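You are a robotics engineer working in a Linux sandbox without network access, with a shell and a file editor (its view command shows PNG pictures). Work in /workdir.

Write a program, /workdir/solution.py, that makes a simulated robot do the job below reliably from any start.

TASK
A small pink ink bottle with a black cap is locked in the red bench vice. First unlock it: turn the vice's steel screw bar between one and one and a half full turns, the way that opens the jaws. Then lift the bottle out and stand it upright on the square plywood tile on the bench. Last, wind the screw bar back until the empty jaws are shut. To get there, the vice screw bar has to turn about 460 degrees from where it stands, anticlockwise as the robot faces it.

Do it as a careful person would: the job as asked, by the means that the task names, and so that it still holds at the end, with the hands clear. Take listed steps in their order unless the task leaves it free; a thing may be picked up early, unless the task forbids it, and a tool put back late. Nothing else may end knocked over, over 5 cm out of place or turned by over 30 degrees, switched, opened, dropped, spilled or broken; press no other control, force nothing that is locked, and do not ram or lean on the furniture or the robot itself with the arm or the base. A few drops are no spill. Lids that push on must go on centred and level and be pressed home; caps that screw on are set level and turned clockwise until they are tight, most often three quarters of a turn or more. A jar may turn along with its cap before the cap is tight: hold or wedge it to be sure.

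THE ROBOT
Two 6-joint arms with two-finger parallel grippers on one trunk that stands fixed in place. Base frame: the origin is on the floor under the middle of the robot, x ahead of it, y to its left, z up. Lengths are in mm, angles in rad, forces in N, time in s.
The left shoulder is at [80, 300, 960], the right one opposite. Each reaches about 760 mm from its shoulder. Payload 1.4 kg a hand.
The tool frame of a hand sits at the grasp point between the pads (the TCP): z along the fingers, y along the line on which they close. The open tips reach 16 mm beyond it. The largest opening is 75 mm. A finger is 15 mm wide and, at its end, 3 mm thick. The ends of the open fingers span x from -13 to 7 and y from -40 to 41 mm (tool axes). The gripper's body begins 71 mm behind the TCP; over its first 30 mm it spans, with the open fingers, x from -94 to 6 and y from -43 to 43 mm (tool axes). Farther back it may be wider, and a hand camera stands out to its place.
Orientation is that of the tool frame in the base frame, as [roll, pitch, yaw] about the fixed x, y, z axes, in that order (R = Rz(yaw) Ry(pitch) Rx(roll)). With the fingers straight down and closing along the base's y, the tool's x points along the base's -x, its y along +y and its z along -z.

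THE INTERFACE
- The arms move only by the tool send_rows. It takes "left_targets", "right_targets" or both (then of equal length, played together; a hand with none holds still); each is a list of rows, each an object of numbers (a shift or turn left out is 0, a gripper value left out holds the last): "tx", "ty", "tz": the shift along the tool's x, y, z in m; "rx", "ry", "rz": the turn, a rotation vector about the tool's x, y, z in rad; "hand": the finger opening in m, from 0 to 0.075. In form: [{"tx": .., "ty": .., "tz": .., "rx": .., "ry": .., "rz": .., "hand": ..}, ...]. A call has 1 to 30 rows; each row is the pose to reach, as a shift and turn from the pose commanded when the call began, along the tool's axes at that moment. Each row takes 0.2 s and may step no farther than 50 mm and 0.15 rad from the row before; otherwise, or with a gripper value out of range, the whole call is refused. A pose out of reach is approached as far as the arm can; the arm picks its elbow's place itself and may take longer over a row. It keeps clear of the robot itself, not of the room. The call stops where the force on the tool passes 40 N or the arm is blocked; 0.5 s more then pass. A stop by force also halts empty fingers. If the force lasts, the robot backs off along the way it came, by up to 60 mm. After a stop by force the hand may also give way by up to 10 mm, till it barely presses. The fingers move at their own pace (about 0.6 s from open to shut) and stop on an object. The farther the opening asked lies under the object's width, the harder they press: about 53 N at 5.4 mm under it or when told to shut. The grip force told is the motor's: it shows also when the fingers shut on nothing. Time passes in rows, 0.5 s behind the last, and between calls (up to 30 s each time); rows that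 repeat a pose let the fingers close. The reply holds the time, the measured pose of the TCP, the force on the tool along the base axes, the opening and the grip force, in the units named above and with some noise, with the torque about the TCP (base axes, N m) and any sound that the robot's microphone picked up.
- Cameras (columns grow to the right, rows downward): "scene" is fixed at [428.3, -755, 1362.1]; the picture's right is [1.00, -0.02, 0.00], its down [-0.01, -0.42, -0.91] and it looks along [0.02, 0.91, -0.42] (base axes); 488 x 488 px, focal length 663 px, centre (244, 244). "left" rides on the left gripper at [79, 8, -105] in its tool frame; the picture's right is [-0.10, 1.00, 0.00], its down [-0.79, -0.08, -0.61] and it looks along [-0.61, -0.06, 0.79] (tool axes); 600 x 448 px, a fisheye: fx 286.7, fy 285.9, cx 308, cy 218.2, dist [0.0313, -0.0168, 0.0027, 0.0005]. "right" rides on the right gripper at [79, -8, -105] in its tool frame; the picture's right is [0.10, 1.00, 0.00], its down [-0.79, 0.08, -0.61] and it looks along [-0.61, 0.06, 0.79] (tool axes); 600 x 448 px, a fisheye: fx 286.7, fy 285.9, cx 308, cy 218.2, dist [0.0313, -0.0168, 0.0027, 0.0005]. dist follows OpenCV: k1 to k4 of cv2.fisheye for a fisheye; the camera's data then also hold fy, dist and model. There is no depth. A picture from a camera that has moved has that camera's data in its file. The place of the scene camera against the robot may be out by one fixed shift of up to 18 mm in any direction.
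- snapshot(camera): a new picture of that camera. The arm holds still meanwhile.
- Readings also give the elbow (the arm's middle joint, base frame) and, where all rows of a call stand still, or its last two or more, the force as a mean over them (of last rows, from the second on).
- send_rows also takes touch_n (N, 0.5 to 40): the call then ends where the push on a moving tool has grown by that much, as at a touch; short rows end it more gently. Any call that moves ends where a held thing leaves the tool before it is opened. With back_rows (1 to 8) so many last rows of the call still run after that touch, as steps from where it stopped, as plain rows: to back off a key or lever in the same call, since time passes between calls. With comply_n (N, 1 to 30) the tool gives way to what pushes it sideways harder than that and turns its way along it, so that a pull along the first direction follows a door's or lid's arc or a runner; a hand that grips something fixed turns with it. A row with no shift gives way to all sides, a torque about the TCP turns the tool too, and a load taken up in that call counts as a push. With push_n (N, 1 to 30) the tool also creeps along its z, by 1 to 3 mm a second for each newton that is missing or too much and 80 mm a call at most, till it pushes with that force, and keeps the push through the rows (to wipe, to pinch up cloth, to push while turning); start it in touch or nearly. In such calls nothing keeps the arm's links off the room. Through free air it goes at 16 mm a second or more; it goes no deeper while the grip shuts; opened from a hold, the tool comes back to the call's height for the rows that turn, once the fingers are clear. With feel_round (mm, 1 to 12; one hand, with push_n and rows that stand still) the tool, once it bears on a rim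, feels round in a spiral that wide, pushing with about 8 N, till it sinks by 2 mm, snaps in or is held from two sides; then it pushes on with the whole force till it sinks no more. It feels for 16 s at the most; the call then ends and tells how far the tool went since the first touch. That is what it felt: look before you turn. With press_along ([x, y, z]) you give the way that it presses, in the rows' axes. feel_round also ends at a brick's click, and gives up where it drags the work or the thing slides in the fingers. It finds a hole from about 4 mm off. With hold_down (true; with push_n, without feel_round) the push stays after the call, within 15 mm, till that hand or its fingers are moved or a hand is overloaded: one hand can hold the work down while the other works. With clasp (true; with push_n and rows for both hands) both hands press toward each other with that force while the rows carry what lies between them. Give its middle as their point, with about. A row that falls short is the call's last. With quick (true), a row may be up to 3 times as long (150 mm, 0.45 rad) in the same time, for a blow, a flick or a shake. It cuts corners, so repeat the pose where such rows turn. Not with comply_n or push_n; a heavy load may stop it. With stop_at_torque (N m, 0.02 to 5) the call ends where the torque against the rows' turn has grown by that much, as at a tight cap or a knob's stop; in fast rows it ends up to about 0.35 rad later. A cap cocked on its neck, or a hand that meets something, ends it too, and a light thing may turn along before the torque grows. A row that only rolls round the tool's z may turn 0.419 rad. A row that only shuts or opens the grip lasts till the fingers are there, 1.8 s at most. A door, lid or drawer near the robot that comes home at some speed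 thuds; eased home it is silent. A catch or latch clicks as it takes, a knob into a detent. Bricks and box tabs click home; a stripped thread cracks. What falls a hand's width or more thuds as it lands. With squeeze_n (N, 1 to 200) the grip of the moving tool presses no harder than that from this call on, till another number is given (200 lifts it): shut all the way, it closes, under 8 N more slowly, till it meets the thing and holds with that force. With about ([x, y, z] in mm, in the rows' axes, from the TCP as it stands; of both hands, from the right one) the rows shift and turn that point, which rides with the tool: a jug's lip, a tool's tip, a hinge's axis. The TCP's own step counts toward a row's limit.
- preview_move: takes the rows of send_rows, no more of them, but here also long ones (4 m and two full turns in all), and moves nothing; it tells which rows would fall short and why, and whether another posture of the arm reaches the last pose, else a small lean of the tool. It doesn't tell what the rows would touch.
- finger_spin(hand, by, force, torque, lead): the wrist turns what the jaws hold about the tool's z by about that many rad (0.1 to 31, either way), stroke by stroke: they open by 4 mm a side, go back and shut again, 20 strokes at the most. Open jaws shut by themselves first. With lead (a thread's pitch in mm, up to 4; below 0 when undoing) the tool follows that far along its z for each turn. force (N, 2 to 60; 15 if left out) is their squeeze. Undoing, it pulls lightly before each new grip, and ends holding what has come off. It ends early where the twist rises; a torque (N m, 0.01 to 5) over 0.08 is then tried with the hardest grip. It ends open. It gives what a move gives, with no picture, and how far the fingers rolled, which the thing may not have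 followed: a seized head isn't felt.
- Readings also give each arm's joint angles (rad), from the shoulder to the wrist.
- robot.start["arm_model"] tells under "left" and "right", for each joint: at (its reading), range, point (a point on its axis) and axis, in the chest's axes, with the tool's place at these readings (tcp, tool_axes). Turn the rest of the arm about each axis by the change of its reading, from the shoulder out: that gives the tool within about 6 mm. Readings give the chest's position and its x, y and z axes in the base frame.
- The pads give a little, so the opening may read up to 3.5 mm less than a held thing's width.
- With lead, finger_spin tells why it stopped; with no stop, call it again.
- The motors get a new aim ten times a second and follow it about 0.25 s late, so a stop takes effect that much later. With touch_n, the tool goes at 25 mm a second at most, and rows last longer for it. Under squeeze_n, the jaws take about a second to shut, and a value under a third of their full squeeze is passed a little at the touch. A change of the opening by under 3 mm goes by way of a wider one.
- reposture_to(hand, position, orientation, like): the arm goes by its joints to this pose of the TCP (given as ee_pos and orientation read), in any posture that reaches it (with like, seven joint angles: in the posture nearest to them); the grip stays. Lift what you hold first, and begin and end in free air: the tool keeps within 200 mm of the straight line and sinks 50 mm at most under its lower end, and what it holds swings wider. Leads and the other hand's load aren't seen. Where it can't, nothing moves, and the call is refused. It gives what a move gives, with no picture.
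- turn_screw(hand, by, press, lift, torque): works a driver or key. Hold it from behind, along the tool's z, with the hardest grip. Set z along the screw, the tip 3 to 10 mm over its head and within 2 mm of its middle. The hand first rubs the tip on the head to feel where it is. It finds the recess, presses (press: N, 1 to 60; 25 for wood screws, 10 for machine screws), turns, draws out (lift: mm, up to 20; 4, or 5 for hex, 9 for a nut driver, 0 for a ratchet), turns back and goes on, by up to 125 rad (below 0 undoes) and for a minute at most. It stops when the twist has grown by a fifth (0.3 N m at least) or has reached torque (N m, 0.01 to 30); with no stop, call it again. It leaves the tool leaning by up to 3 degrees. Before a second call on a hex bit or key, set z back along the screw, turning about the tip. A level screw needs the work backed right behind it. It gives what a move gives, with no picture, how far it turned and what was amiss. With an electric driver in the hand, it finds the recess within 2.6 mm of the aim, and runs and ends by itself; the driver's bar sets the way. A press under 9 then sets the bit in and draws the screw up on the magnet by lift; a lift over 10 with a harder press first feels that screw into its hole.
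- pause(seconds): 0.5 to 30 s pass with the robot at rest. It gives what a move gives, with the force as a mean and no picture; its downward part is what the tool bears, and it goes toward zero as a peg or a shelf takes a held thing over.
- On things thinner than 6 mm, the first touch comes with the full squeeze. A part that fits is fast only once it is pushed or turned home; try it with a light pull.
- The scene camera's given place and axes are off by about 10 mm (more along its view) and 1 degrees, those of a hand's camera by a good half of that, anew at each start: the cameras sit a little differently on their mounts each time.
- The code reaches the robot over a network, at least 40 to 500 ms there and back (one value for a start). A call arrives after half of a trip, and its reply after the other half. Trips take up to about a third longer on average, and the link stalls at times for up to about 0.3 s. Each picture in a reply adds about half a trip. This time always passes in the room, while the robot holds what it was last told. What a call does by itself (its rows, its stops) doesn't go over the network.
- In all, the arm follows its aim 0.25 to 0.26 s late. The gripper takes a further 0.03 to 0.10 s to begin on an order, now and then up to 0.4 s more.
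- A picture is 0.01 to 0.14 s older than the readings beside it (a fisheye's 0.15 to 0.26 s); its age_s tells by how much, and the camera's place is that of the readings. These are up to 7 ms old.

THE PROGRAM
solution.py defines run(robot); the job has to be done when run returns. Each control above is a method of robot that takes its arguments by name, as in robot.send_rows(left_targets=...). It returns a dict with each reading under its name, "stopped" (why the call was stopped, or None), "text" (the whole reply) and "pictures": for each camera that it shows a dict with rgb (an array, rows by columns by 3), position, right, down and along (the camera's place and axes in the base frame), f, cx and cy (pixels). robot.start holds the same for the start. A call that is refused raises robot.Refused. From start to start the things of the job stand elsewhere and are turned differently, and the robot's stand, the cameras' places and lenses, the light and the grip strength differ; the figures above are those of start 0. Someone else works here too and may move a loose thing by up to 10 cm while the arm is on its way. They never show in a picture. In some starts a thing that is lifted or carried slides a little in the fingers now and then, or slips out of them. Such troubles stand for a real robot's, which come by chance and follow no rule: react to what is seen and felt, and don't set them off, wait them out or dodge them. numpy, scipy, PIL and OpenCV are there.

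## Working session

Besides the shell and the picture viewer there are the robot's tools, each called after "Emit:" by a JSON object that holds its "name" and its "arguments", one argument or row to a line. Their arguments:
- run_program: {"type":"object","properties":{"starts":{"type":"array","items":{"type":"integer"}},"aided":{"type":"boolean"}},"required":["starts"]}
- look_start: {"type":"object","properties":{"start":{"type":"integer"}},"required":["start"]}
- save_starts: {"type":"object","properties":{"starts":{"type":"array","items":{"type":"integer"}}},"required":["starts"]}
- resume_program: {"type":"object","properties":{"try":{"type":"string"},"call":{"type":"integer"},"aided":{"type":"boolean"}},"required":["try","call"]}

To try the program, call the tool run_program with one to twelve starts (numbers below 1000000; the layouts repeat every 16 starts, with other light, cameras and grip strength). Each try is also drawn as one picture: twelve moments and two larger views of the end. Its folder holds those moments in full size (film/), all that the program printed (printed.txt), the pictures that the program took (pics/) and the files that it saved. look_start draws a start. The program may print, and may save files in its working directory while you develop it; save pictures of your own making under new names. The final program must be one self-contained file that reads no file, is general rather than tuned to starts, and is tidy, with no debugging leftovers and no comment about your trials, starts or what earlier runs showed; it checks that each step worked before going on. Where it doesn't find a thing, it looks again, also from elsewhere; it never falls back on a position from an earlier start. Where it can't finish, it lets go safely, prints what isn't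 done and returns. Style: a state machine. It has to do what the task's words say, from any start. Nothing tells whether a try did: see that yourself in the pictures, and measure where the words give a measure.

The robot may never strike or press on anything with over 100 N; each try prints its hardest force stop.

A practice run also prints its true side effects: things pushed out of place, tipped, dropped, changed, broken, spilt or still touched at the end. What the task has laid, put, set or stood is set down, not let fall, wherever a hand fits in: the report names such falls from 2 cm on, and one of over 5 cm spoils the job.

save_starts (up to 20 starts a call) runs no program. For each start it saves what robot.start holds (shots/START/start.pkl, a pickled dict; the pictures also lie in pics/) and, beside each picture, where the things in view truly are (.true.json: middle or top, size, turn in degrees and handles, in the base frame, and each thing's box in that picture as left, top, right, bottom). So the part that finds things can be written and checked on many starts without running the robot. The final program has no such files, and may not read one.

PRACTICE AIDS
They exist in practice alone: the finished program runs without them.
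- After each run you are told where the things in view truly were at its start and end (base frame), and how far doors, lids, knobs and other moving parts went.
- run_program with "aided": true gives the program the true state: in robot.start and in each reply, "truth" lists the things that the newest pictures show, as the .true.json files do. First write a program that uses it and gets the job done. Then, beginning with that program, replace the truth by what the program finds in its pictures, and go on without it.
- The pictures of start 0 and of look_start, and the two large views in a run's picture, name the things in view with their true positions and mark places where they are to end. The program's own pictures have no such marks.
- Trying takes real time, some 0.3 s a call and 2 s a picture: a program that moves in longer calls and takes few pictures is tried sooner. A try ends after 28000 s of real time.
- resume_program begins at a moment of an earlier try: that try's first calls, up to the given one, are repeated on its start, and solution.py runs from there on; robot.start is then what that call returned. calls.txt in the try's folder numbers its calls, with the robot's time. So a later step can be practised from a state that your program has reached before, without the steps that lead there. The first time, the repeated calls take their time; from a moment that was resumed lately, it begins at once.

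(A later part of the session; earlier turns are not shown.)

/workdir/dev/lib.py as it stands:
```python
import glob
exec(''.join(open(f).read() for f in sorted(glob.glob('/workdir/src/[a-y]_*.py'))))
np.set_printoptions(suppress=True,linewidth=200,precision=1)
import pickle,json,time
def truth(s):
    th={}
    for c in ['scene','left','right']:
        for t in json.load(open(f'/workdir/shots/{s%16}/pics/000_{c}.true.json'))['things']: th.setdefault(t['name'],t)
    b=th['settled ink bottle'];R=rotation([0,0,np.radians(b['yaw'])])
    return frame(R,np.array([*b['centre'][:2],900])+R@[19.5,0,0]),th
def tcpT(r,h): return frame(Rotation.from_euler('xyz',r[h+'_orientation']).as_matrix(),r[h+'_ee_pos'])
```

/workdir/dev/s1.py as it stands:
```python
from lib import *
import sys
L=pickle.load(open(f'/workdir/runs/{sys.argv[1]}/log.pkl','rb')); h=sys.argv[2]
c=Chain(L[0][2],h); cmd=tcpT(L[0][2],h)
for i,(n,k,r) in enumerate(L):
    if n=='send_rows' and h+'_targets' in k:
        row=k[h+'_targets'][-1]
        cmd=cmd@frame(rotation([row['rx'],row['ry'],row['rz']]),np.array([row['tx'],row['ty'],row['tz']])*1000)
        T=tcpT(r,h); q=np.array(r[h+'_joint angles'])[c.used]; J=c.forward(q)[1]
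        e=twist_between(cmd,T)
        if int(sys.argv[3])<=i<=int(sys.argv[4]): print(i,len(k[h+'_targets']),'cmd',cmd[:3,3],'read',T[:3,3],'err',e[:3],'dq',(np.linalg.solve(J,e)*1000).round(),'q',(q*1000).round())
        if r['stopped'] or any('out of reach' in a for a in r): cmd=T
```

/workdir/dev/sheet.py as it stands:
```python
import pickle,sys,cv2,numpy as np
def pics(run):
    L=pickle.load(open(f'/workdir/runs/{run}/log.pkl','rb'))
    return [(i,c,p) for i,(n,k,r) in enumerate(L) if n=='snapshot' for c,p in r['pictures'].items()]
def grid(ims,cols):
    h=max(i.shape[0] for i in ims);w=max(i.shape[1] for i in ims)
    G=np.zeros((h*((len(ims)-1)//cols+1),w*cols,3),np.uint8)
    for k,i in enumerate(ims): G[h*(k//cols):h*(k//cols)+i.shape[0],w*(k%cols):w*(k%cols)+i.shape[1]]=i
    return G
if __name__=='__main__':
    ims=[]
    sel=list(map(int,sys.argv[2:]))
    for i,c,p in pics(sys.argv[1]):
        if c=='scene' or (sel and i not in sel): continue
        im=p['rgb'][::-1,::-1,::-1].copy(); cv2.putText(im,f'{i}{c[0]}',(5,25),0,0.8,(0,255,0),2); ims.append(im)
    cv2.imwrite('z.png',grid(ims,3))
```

View /workdir/dev/z.png

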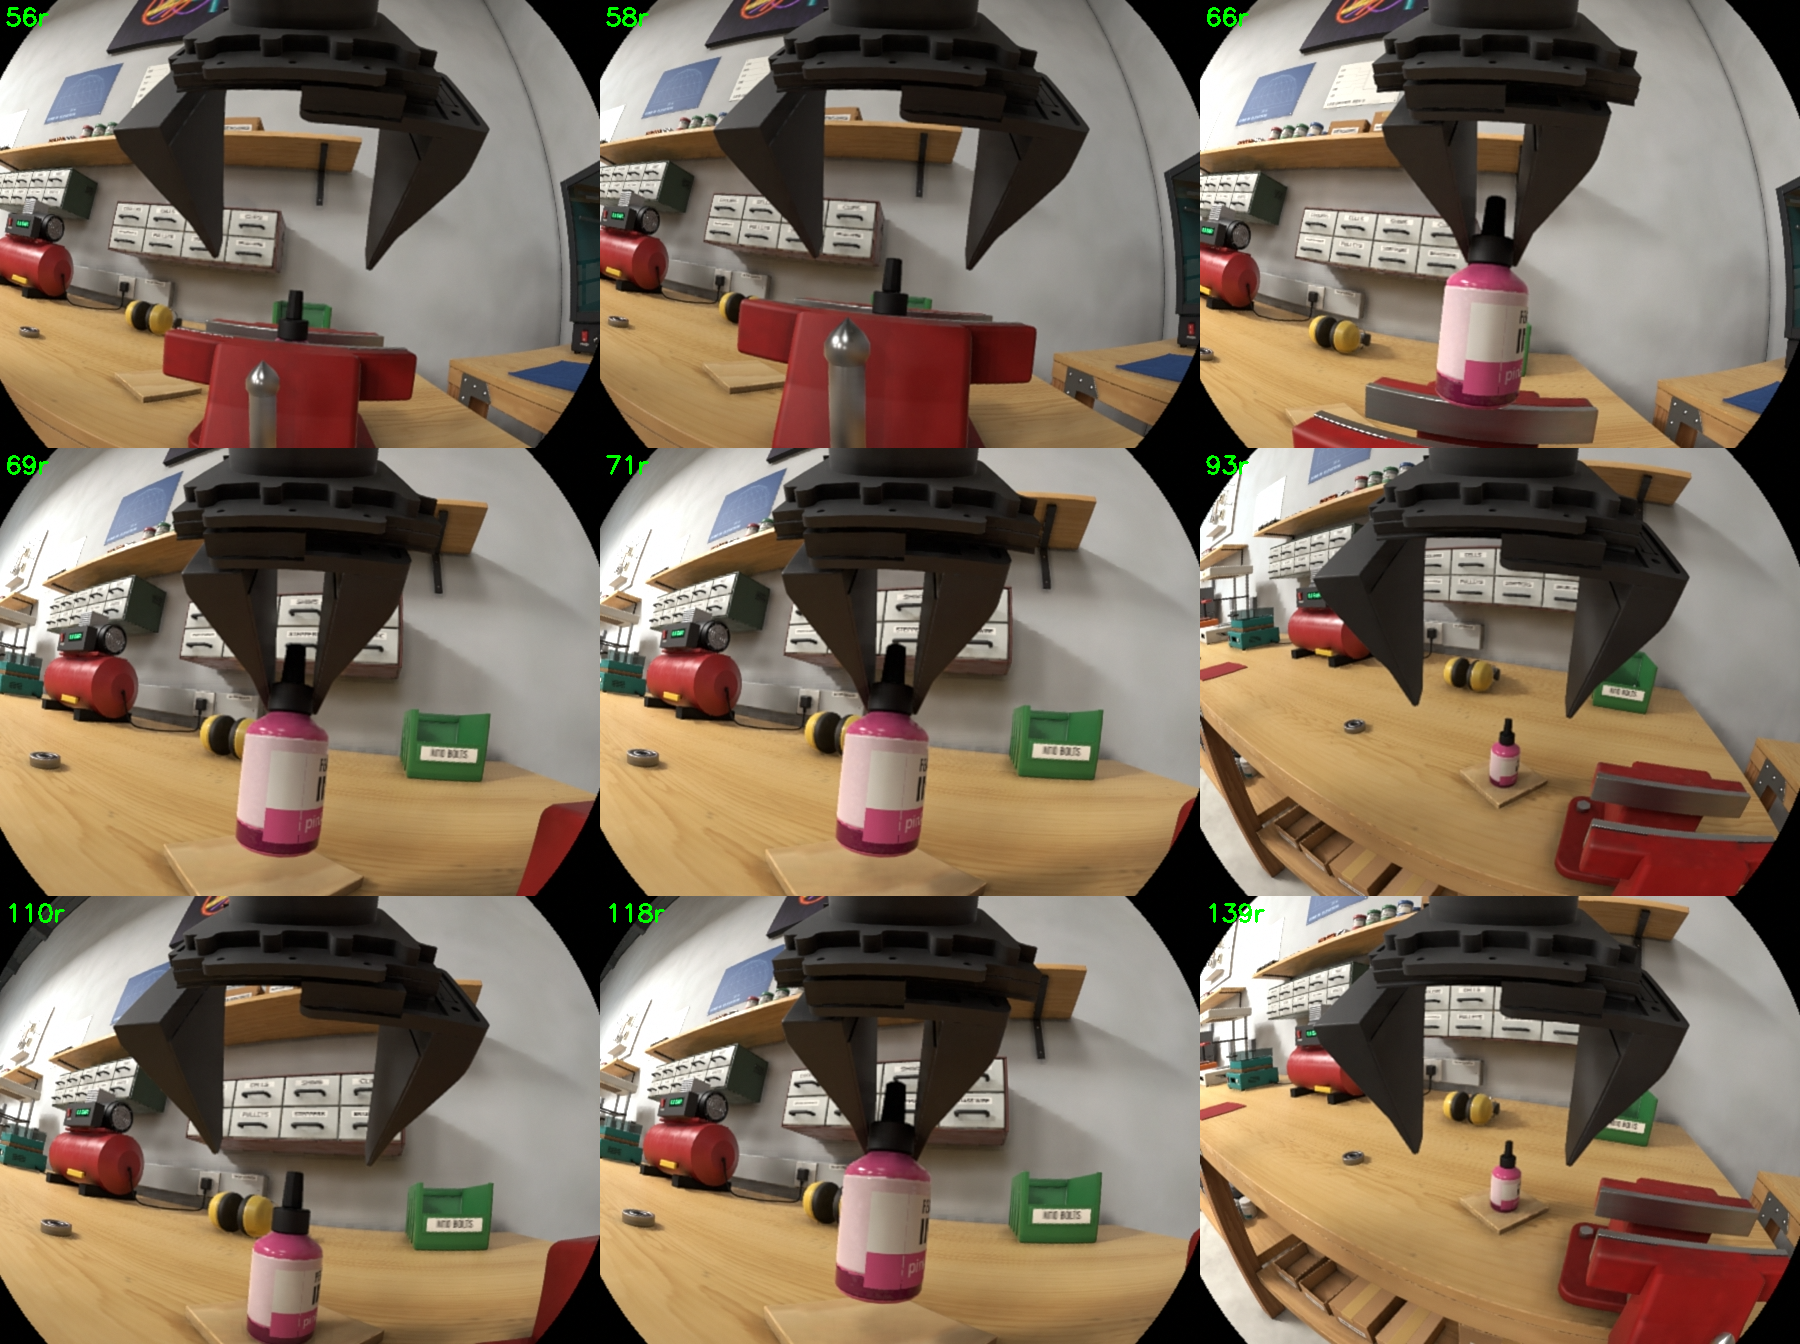

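```bash
cd /workdir/dev; export OMP_NUM_THREADS=1; python3 s1.py 007_start9 right 122 168; python3 - <<'E'
import pickle
L=pickle.load(open('/workdir/runs/007_start9/log.pkl','rb'))
for i in (134,135,136): print(L[i][1], L[i][2]['time_s'])
print(L[135][2]['text'][330:])
E
python3 sheet.py 007_start9 150 152 154 141 99 101
```

```text
122 2 cmd [ 701.1 -110.5 1026.4] read [ 697.1 -111.2 1024. ] err [-4.  -0.7 -2.4] dq [  1. -23.  45. -12.   1.   5.] q [ 295.  908.  684.  476. 1606.   24.]
125 4 cmd [ 702.2 -110.  1006.2] read [ 701.1 -109.9  999.6] err [-1.1  0.1 -6.6] dq [ 0.  2. 14. -4. -2.  4.] q [ 295.  923.  747.  408. 1606.   24.]
126 3 cmd [ 703.1 -110.4 1016.1] read [ 700.6 -111.6 1009.7] err [-2.5 -1.2 -6.4] dq [-1.  2.  5. 15. -1.  7.] q [ 293.  918.  721.  433. 1606.   23.]
127 4 cmd [ 703.9 -108.2 1000. ] read [ 701.6 -109.4 1001.7] err [-2.3 -1.2  1.7] dq [-1. -6. -2. 16.  2.  4.] q [ 297.  927.  735.  415. 1606.   17.]
128 4 cmd [ 704.8 -109.7 1017.5] read [ 702.5 -110.2 1002.1] err [ -2.3  -0.5 -15.4] dq [ 1. 14.  8. 13.  4. -4.] q [ 295.  927.  735.  412. 1606.   17.]
129 4 cmd [ 703.  -110.1 1005.4] read [ 704.2 -109.9 1000. ] err [ 1.2  0.2 -5.4] dq [  0.  19. -23.  15.   1.  -7.] q [ 295.  916.  773.  367. 1606.   17.]
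130 2 cmd [ 700.9 -110.  1001.6] read [ 703.7 -110.3  999.7] err [ 2.8 -0.3 -1.9] dq [ -2.  12. -11.  -5.  -4.  -9.] q [ 293.  904.  803.  344. 1606.   19.]
131 3 cmd [ 702.2 -108.7  991.3] read [ 702.1 -109.7  998.7] err [-0.1 -1.   7.4] dq [ -2. -15.  10. -10.  -2.  -7.] q [ 297.  904.  798.  360. 1609.   23.]
132 4 cmd [ 702.6 -109.6  979.4] read [ 706.9 -108.9  998.3] err [ 4.3  0.7 18.9] dq [  0. -14. -12. -23.   4.  -2.] q [ 295.  908.  813.  314. 1607.   19.]
133 2 cmd [ 697.5 -111.1  980.6] read [ 706.5 -108.9  998.6] err [ 9.   2.2 18. ] dq [  1.  -4. -10. -56.   6.  -2.] q [ 295.  902.  822.  307. 1607.   21.]
134 2 cmd [ 697.2 -111.2  977.8] read [ 703.4 -110.1  997.9] err [ 6.2  1.1 20.1] dq [ -1. -18.   1. -47.   1.  -3.] q [ 293.  901.  815.  335. 1602.   19.]
135 4 cmd [ 697.2 -111.2  977.8] read [ 704.1 -110.1  999.5] err [ 6.9  1.1 21.7] dq [ -1. -19.   3. -55.   2.  -3.] q [ 293.  901.  813.  330. 1604.   19.]
136 7 cmd [ 654.2 -125.2 1044.4] read [ 648.5 -125.8 1014.2] err [ -5.7  -0.6 -30.2] dq [  2.  -5. 111. -82.   0.   0.] q [ 295.  611. 1237.  220. 1604.   19.]
137 9 cmd [ 502.7 -162.  1117.6] read [ 498.3 -162.2 1091. ] err [ -4.4  -0.2 -26.6] dq [   2.  -59.  191. -117.   -3.   -2.] q [ 316.  374. 1021. 1087. 1613.   42.]
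138 4 cmd [ 502.7 -162.  1117.6] read [ 497.5 -162.3 1092.7] err [ -5.2  -0.3 -24.9] dq [   3.  -60.  187. -110.    1.    3.] q [ 318.  374. 1011. 1098. 1616.   47.]
140 3 cmd [ 476.  -169.8 1140.6] read [ 471.3 -169.8 1114.7] err [ -4.7  -0.  -25.9] dq [   4.  -79.  224. -129.    1.    2.] q [ 319.  354.  922. 1250. 1618.   49.]
142 11 cmd [ 343.5 -415.  1136.9] read [ 340.  -418.2 1120.2] err [ -3.5  -3.2 -16.7] dq [-12. -37. 105. -65.  -0. -12.] q [-389. -148. 1459. 1222. 1583.  -21.]
149 10 cmd [ 476.1 -209.5 1126.4] read [ 468.1 -210.9 1110.7] err [ -8.   -1.4 -15.7] dq [   1.  -81.  182. -101.   -0.    1.] q [ 227.  298. 1011. 1234. 1613.   44.]
151 10 cmd [ 467.  -461.5 1131.2] read [ 460.4 -460.  1113.1] err [ -6.6   1.5 -18.1] dq [  -1.  -87.  203. -121.    2.   -4.] q [-370.  316.  993. 1194. 1602.   14.]
153 7 cmd [ 424.6 -596.9 1147.5] read [ 417.9 -595.1 1129.7] err [ -6.7   1.8 -17.8] dq [  -5.  -93.  217. -126.    1.   -8.] q [-682.  374.  897. 1124. 1592.    2.]
155 17 cmd [ 539.1 -150.9 1104.1] read [ 530.4 -153.4 1087. ] err [ -8.7  -2.5 -17.1] dq [  -0.  -80.  191. -107.   -3.   -0.] q [ 312.  449.  963. 1007. 1613.   44.]
157 7 cmd [ 350.5 -210.4 1137.3] read [ 348.  -211.1 1121.3] err [ -2.5  -0.7 -16. ] dq [  1. -40. 104. -64.   2.   4.] q [ 316. -159. 1463. 1223. 1607.   37.]
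158 2 cmd [ 351.9 -215.3 1137.3] read [ 347.2 -215.6 1120.4] err [ -4.7  -0.3 -16.9] dq [  4. -41. 106. -56.   1.   1.] q [ 302. -159. 1463. 1232. 1607.   33.]
159 13 cmd [ 644.7 -128.1 1033.8] read [ 632.4 -129.8 1015.7] err [-12.3  -1.7 -18.1] dq [  5. -31. 112. -71.   7.  -1.] q [ 298.  487. 1506.  -33. 1609.   28.]
161 3 cmd [ 669.8 -120.8 1026.3] read [ 661.  -122.  1012.8] err [ -8.8  -1.2 -13.5] dq [  3. -31. 111. -87.   4.  -1.] q [ 297.  600. 1356.  -14. 1609.   28.]
163 2 cmd [ 672.2 -120.8 1018.1] read [ 663.7 -121.7 1005.7] err [ -8.5  -0.9 -12.4] dq [  4. -28.  96. -72.   5.  -1.] q [ 295.  620. 1351.  -23. 1609.   26.]
164 3 cmd [ 673.7 -122.1 1006.7] read [ 665.3 -122.8  990.6] err [ -8.4  -0.7 -16.1] dq [  4. -24. 105. -83.   4.  -1.] q [ 291.  651. 1328.    7. 1604.   28.]
165 5 cmd [ 672.3 -122.8 1029.6] read [ 665.3 -122.9  994.2] err [ -7.   -0.1 -35.4] dq [  3.  10. 100. -77.   0.  -1.] q [ 291.  648. 1323.   14. 1604.   28.]
166 2 cmd [ 672.2 -122.8 1029.6] read [ 665.3 -122.8  994.5] err [ -6.9  -0.  -35.1] dq [  4.  10.  98. -76.   2.   0.] q [ 291.  648. 1323.   14. 1604.   28.]
167 6 cmd [ 692.2 -114.8 1001.5] read [ 684.9 -116.3  995.7] err [-7.3 -1.5 -5.8] dq [  1. -38. 106. -90.  -1.   0.] q [ 293.  712. 1255.  -38. 1604.   28.]
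168 5 cmd [ 695.4 -115.1  981. ] read [ 694.4 -113.5  993.9] err [-1.   1.6 12.9] dq [   2.  -45.   98. -136.   -3.    0.] q [ 291.  750. 1211.  -51. 1602.   28.]
{'right_targets': [{'tx': 0.002601856314626957, 'ty': -8.01748220357581e-05, 'tz': 0.00114206946622933, 'rx': -0.001521665389317366, 'ry': 0.011625922393299295, 'rz': -2.1936124346826013e-05}, {'tx': 0.002601856314626957, 'ty': -8.01748220357581e-05, 'tz': 0.00114206946622933, 'rx': -0.001521665389317366, 'ry': 0.011625922393299295, 'rz': -2.1936124346826013e-05}]} 204.8
{'right_targets': [{'tx': 0.0, 'ty': 0.0, 'tz': 0.0, 'rx': 0.0, 'ry': 0.0, 'rz': 0.0, 'hand': 0.045}, {'tx': 0.0, 'ty': 0.0, 'tz': 0.0, 'rx': 0.0, 'ry': 0.0, 'rz': 0.0, 'hand': 0.045}, {'tx': 0.0, 'ty': 0.0, 'tz': 0.0, 'rx': 0.0, 'ry': 0.0, 'rz': 0.0, 'hand': 0.045}, {'tx': 0.0, 'ty': 0.0, 'tz': 0.0, 'rx': 0.0, 'ry': 0.0, 'rz': 0.0, 'hand': 0.045}]} 206.5
{'right_targets': [{'tx': -0.002700651366176544, 'ty': -0.0003117642901619888, 'tz': -0.011137457614973258, 'rx': 3.1441322197413124e-05, 'ry': 1.0521461404520183e-05, 'rz': 4.5981873690007236e-05}, {'tx': -0.005401302732353315, 'ty': -0.000623528580323864, 'tz': -0.022274915229946728, 'rx': 6.288264439485779e-05, 'ry': 2.1042922808939007e-05, 'rz': 9.196374738000196e-05}, {'tx': -0.008101954098530087, 'ty': -0.0009352928704857959, 'tz': -0.03341237284492021, 'rx': 9.432396659229581e-05, 'ry': 3.156438421344426e-05, 'rz': 0.00013794562107000548}, {'tx': -0.01080260546470663, 'ty': -0.0012470571606477848, 'tz': -0.044549830459893455, 'rx': 0.0001257652887897273, 'ry': 4.208584561787336e-05, 'rz': 0.00018392749476001566}, {'tx': -0.013503256830883402, 'ty': -0.0015588214508097168, 'tz': -0.055687288074866885, 'rx': 0.00015720661098719428, 'ry': 5.26073070223831e-05, 'rz': 0.0002299093684500412},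 {'tx': -0.016203908197060173, 'ty': -0.0018705857409715917, 'tz': -0.06682474568984041, 'rx': 0.00018864793318461382, 'ry': 6.312876842680977e-05, 'rz': 0.000275891242140038}, {'tx': -0.016203908197060173, 'ty': -0.0018705857409715917, 'tz': -0.06682474568984041, 'rx': 0.00018864793318461382, 'ry': 6.312876842680977e-05, 'rz': 0.000275891242140038}]} 208.6
.2, 1225.5]
right_ee_pos: [704.1, -110.1, 999.5]
right_orientation: [3.136, 1.098, -2.89]
right_contact_force: [-0.1, -0.1, -0.4]
right_mean force: [1.5, 0.59, 0.55]
right_moment: [-0.04, -0.03, -0.01]
right_finger_gap: 45.4
right_grip_force: 0.0
right_joint angles: [0.293, 0.901, 0.0, 0.813, 0.33, 1.604, 0.019]
right_elbow: [275.6, -233.1, 1124.7]
right hand out of reach, approached as far as the arm can: row 1 (row 1: the arm can't take that pose from this posture; short by 0.0 mm and 0.07 rad)
right joints allow a turn about the tool's z of: [1.92, -2.094]
chest position: [-0.0, -0.2, 960.1]
chest axes: [[1.0, 0.0, 0.0], [0.0, 1.0, 0.0], [0.0, 0.0, 1.0]]
```

View /workdir/dev/z.png

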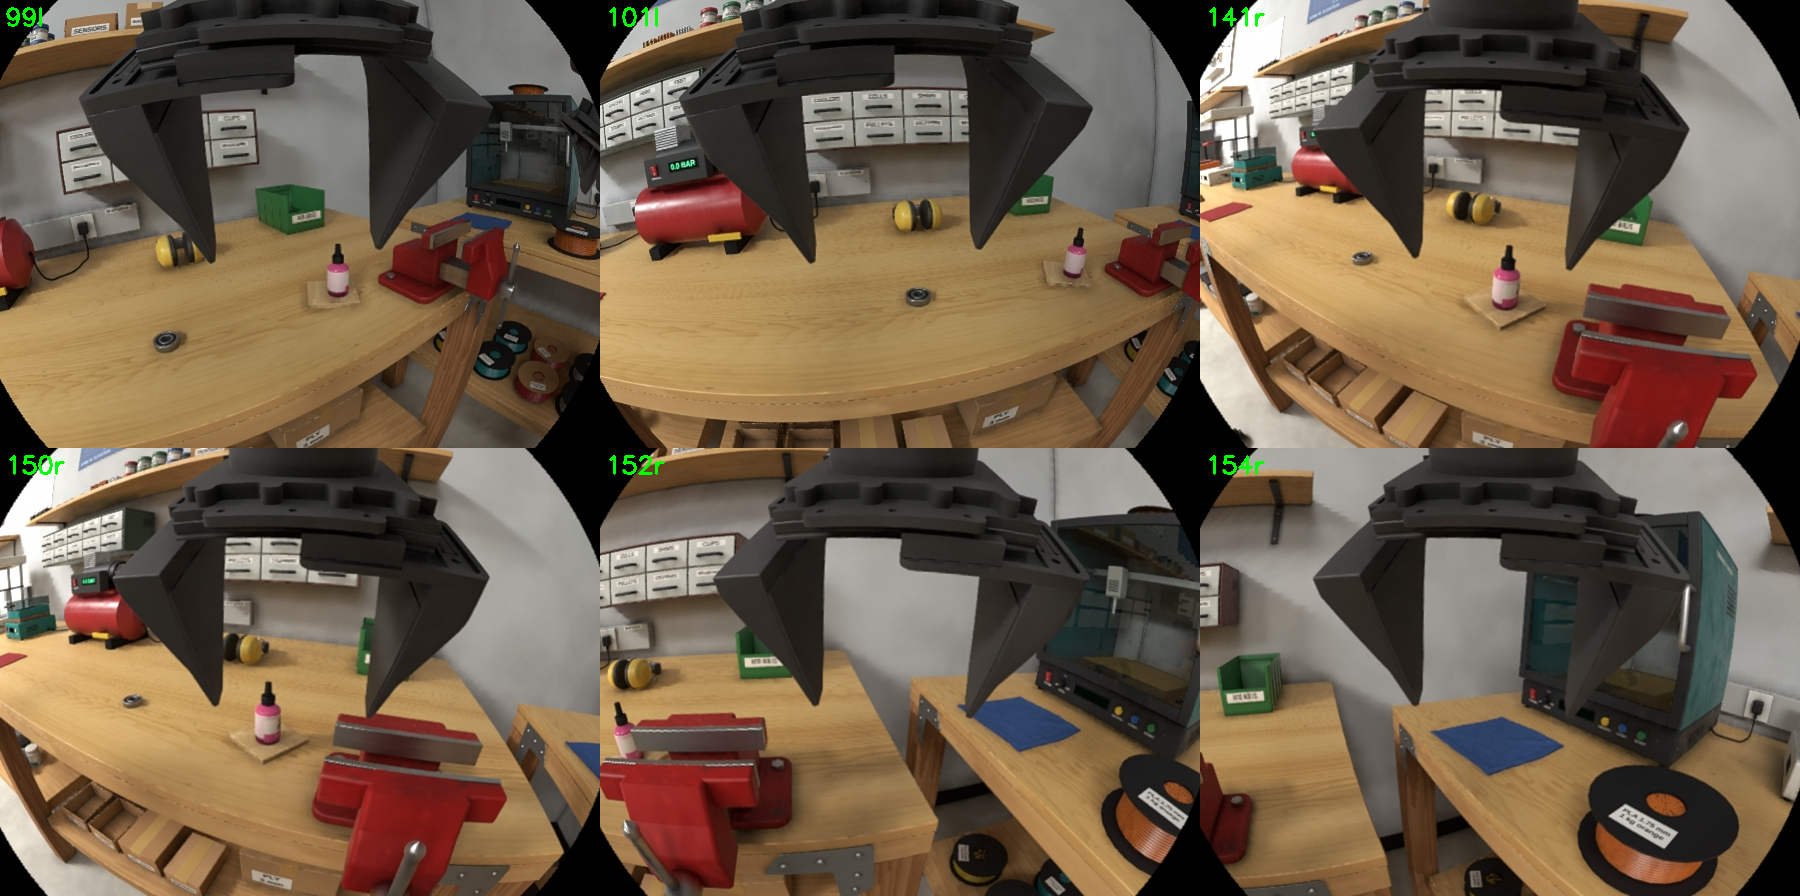

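```bash
cd /workdir && wc -l src/* && cat src/a_geometry.py src/b_shapes.py
```

```text
   83 src/a_geometry.py
  143 src/b_shapes.py
  345 src/c_vision.py
  242 src/d_arm.py
  199 src/e_bench.py
  415 src/z_job.py
 1427 total
"""Unlock the bench vice, stand its ink bottle on the plywood tile, wind the vice shut.

The arms' readings are degrees and millimetres off, so the hands are placed by sight:
a solid model of the vice is fitted to the hand pictures, and each fit teaches a model
of the arm's error. The shut fingertips crank the screw bar round, and the bottle is
carried by its cap. Job, at the end of the file, is the state machine.

Poses are 4 x 4 matrices in the base frame. Lengths are in mm, angles in rad.
"""
import itertools
from collections import Counter, namedtuple

import cv2
import numpy as np
from scipy.spatial import ConvexHull
from scipy.spatial.transform import Rotation

DEG = np.pi / 180
TURN = 2 * np.pi
UP = np.array([0.0, 0.0, 1.0])


# ---------------------------------------------------------------- geometry

def rotation(vector):
    return cv2.Rodrigues(np.array(vector, float))[0]


def rotation_vector(matrix):
    return Rotation.from_matrix(matrix).as_rotvec()


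def frame(axes, origin):
    pose = np.eye(4)
    pose[:3, :3] = axes
    pose[:3, 3] = origin
    return pose


def inverse(pose):
    return frame(pose[:3, :3].T, -pose[:3, :3].T @ pose[:3, 3])


def place(pose, points):
    return np.asarray(points, float) @ pose[:3, :3].T + pose[:3, 3]


def shifted(pose, shift):
    return frame(pose[:3, :3], pose[:3, 3] + shift)


def nudged(pose, twist):
    """The pose shifted by twist[:3] and turned about its own origin by twist[3:]."""
    return frame(rotation(twist[3:6]) @ pose[:3, :3], pose[:3, 3] + twist[:3])


def twist_between(start, end):
    return np.r_[end[:3, 3] - start[:3, 3], rotation_vector(end[:3, :3] @ start[:3, :3].T)]


def unit(vectors):
    return vectors / (np.linalg.norm(vectors, axis=-1, keepdims=True) + 1e-12)


def heading(yaw):
    return np.array([np.cos(yaw), np.sin(yaw), 0.0])


def bearing(vector):
    return np.arctan2(vector[1], vector[0])


def wrapped(angle, period=TURN):
    return (angle + period / 2) % period - period / 2


def hand_axes(yaw, pitch, roll=0.0):
    """Fingers pointing along yaw and pitch below level; at roll 0 the camera is underneath."""
    along = np.cos(pitch) * heading(yaw) - np.sin(pitch) * UP
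    across = heading(yaw + TURN / 4)
    return np.c_[np.cross(across, along), across, along] @ rotation([0, 0, roll])


# ---------------------------------------------------------------- shapes

BENCH_HEIGHT = 900.0
TILE_SIDE, TILE_HEIGHT = 90.0, 9.0

# The vice's frame lies on the bench under the fixed jaw's face; x points away from the bar.
BAR_AHEAD = 73.5        # from the moving jaw's face to the plane in which the bar turns
SCREW_HEIGHT = 46.0
BAR_HALF_LENGTH, BAR_RADIUS, HUB_RADIUS = 80.0, 5.0, 14.4
SCREW_LEAD = 6.0        # jaw travel for one turn
JAW_TOP = 124.7
BENCH_EDGE = -28.0      # the vice is bolted on at the bench's front edge
SLIDE_TOP = 62.0        # the bottle stands on the slide

# The bottle's frame lies in the middle of the cap's collar, where it is gripped; z is up.
BOTTLE_RADIUS, BOTTLE_HEIGHT = 19.0, 95.0
COLLAR_RADIUS, COLLAR_HEIGHT = 10.0, 68.0
BOTTLE_BASE = -COLLAR_HEIGHT * UP
LABEL_FOOT, LABEL_TOP, CAP_FOOT = 10.0, 51.0, 62.0
BOTTLE_PROFILE = np.array([(0, BOTTLE_RADIUS), (53, BOTTLE_RADIUS), (58, 15.5),
                           (CAP_FOOT, COLLAR_RADIUS), (74, COLLAR_RADIUS), (75, 6),
                           (BOTTLE_HEIGHT, 4.2)])
CLAMPED_GAP = 2 * BOTTLE_RADIUS + 1

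# A finger's outline as its camera sees it: tool x, distance from the pad, tool z.
FINGER_OUTLINE = np.array([[-31.6, 0.9, -17.0], [-5.2, 0.0, 13.1], [6.8, 0.1, 13.6],
                           [6.8, 2.8, 13.6], [7.0, 7.5, -13.6], [7.1, 19.3, -42.0]])
FINGER_ROOT = np.array([[7.0, 26.0, -60.0], [7.0, 3.0, -60.0], [-60.0, 3.0, -48.0],
                        [-60.0, 26.0, -60.0]])

NOTHING, RED, OTHER = range(3)


class Solid:
    """A convex body spanned by two rings with equally many corners."""

    def __init__(self, ring_a, ring_b, colour, slides=False):
        ring_a, ring_b = np.asarray(ring_a, float), np.asarray(ring_b, float)
        self.colour, self.slides = colour, slides
        self.corners = np.vstack([ring_a, ring_b])
        self.planes = np.unique(ConvexHull(self.corners).equations.round(6), axis=0)
        starts = np.vstack([ring_a, ring_b, ring_a])
        ends = np.vstack([np.roll(ring_a, 1, 0), np.roll(ring_b, 1, 0), ring_b])
        points, tangents = [], []
        for start, end in zip(starts, ends):
            count = int(np.linalg.norm(end - start) / 3.5) + 1
            points.append(start + np.outer((np.arange(count) + 0.5) / count, end - start))
            tangents.append(np.tile(unit(end - start), (count, 1)))
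        self.points, self.tangents = np.vstack(points), np.vstack(tangents)


def cone(start, end, start_radius, end_radius, colour, slides=False):
    axis = unit(np.subtract(end, start))
    first = unit(np.cross(axis, [0.6, 0.5, 0.3]))
    angles = np.arange(20) * TURN / 20
    ring = np.outer(np.cos(angles), first) + np.outer(np.sin(angles), np.cross(axis, first))
    return Solid(start + start_radius * ring, end + end_radius * ring, colour, slides)


def box_corners(*ranges):
    return np.array(list(itertools.product(*ranges)), float)


def bar_direction(angle):
    """Angle 0 points to the right of one who faces the vice, and it grows anticlockwise."""
    return np.array([0.0, -np.cos(angle), np.sin(angle)])


def bar_middle(gap):
    return np.array([-gap - BAR_AHEAD, 0.0, SCREW_HEIGHT])


def vice_solids(gap, bar_angle):
    def prism(profile, half_width, colour, slides=False):
        profile = [(-gap - x if slides else x, z) for x, z in profile]
        rings = [[(x, y, z) for x, z in profile] for y in (-half_width, half_width)]
        return Solid(*rings, colour, slides)

    def oblong(x0, x1, z0, z1):
        return [(x0, z0), (x1, z0), (x1, z1), (x0, z1)]

    corners = [(103.1, 66.3, 0), (11.5, 66.3, 0), (11.5, -66.3, 0), (103.1, -66.3, 0)]
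    foot = np.array([corner + 18.1 * heading((side + step / 4) * TURN / 4)
                     for side, corner in enumerate(corners) for step in range(5)])
    hub, half_bar = bar_middle(gap), BAR_HALF_LENGTH * bar_direction(bar_angle)
    solids = [
        Solid(foot, foot + 12.2 * UP, RED),
        prism([(10.7, 12.2), (116.9, 12.2), (116.9, 66.7), (61.5, 74.7), (10.7, 74.7)], 37.6, RED),
        prism([(10.7, 74.7), (61.5, 74.7), (37.4, 103.1), (10.7, 103.1)], 37.6, RED),
        prism(oblong(10.7, 37.4, 103.1, JAW_TOP), 37.6, RED),
        prism([(8, 30.7), (55.5, 30.7), (55.5, 70.4), (41, 98.2), (8, 98.2)], 35.7, RED, True),
        prism([(8, 98.2), (41, 98.2), (34.3, JAW_TOP), (8, JAW_TOP)], 35.7, RED, True),
        prism(oblong(-gap - 8, 10.7, 28.1, SLIDE_TOP), 21.1, OTHER),
        cone(hub + [18, 0, 0], hub - [14, 0, 0], HUB_RADIUS, HUB_RADIUS, OTHER, True),
        cone(hub - half_bar, hub + half_bar, BAR_RADIUS, BAR_RADIUS, OTHER, True)]
    for slides in (False, True):
        solids += [prism(oblong(8.3, 25.2, 97.9, JAW_TOP), 70.9, RED, slides),
                   prism(oblong(0, 8.3, 102.3, 124.4), 71.6, OTHER, slides)]
    return solids


BENCH_TOP = Solid(*(box_corners((BENCH_EDGE, 800), (-1200, 1200), [z]) for z in (-100, 0)), OTHER)
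BOTTLE_BODY = cone(BOTTLE_BASE, -8 * UP, BOTTLE_RADIUS, BOTTLE_RADIUS, OTHER)
BOTTLE_CAP = cone(-8 * UP, BOTTLE_BASE + BOTTLE_HEIGHT * UP, COLLAR_RADIUS, 6, OTHER)


def cast(solids, origin, rays):
    """Distance and colour of what each ray meets first."""
    nearest, colours = np.full(len(rays), np.inf), np.full(len(rays), NOTHING)
    for solid in solids:
        slope = rays @ solid.planes[:, :3].T + 1e-12
        crossing = -(solid.planes @ np.r_[origin, 1]) / slope
        enter = np.where(slope < 0, crossing, -np.inf).max(1)
        leave = np.where(slope > 0, crossing, np.inf).min(1)
        hit = (enter > 0) & (enter < leave) & (enter < nearest)
        nearest[hit], colours[hit] = enter[hit], solid.colour
    return nearest, colours


def distance_to(solids, points):
    """A lower bound of each point's distance from the solids."""
    return np.min([(points @ s.planes[:, :3].T + s.planes[:, 3]).max(1) for s in solids], axis=0)


def finger(points, side, opening):
    return (points + [0, opening / 2, 0]) * [1, side, 1]


def finger_points(opening):
    """Points along the outer edges of both fingers."""
    edges = np.vstack([np.linspace([x, 3, 16], [root, 19.3, -42], 7)
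                       for x, root in ((7, 7), (-5, -54))])
    return np.vstack([finger(edges, side, opening) for side in (1, -1)])


# Points on the gripper's body, the wrist, the camera's stalk and the camera, in the tool frame.
HAND_POINTS = np.vstack([
    box_corners((-94, -44, 6), (-43, -20, 0, 20, 43), (-100, -85, -71)),
    box_corners((-78, -10), (-34, 0, 34), (-200, -165, -130)),
    np.linspace([0, 0, -107], [80, 0, -107], 9),
    box_corners((80, 102), (-18, 0, 18), (-118, -98))])
```

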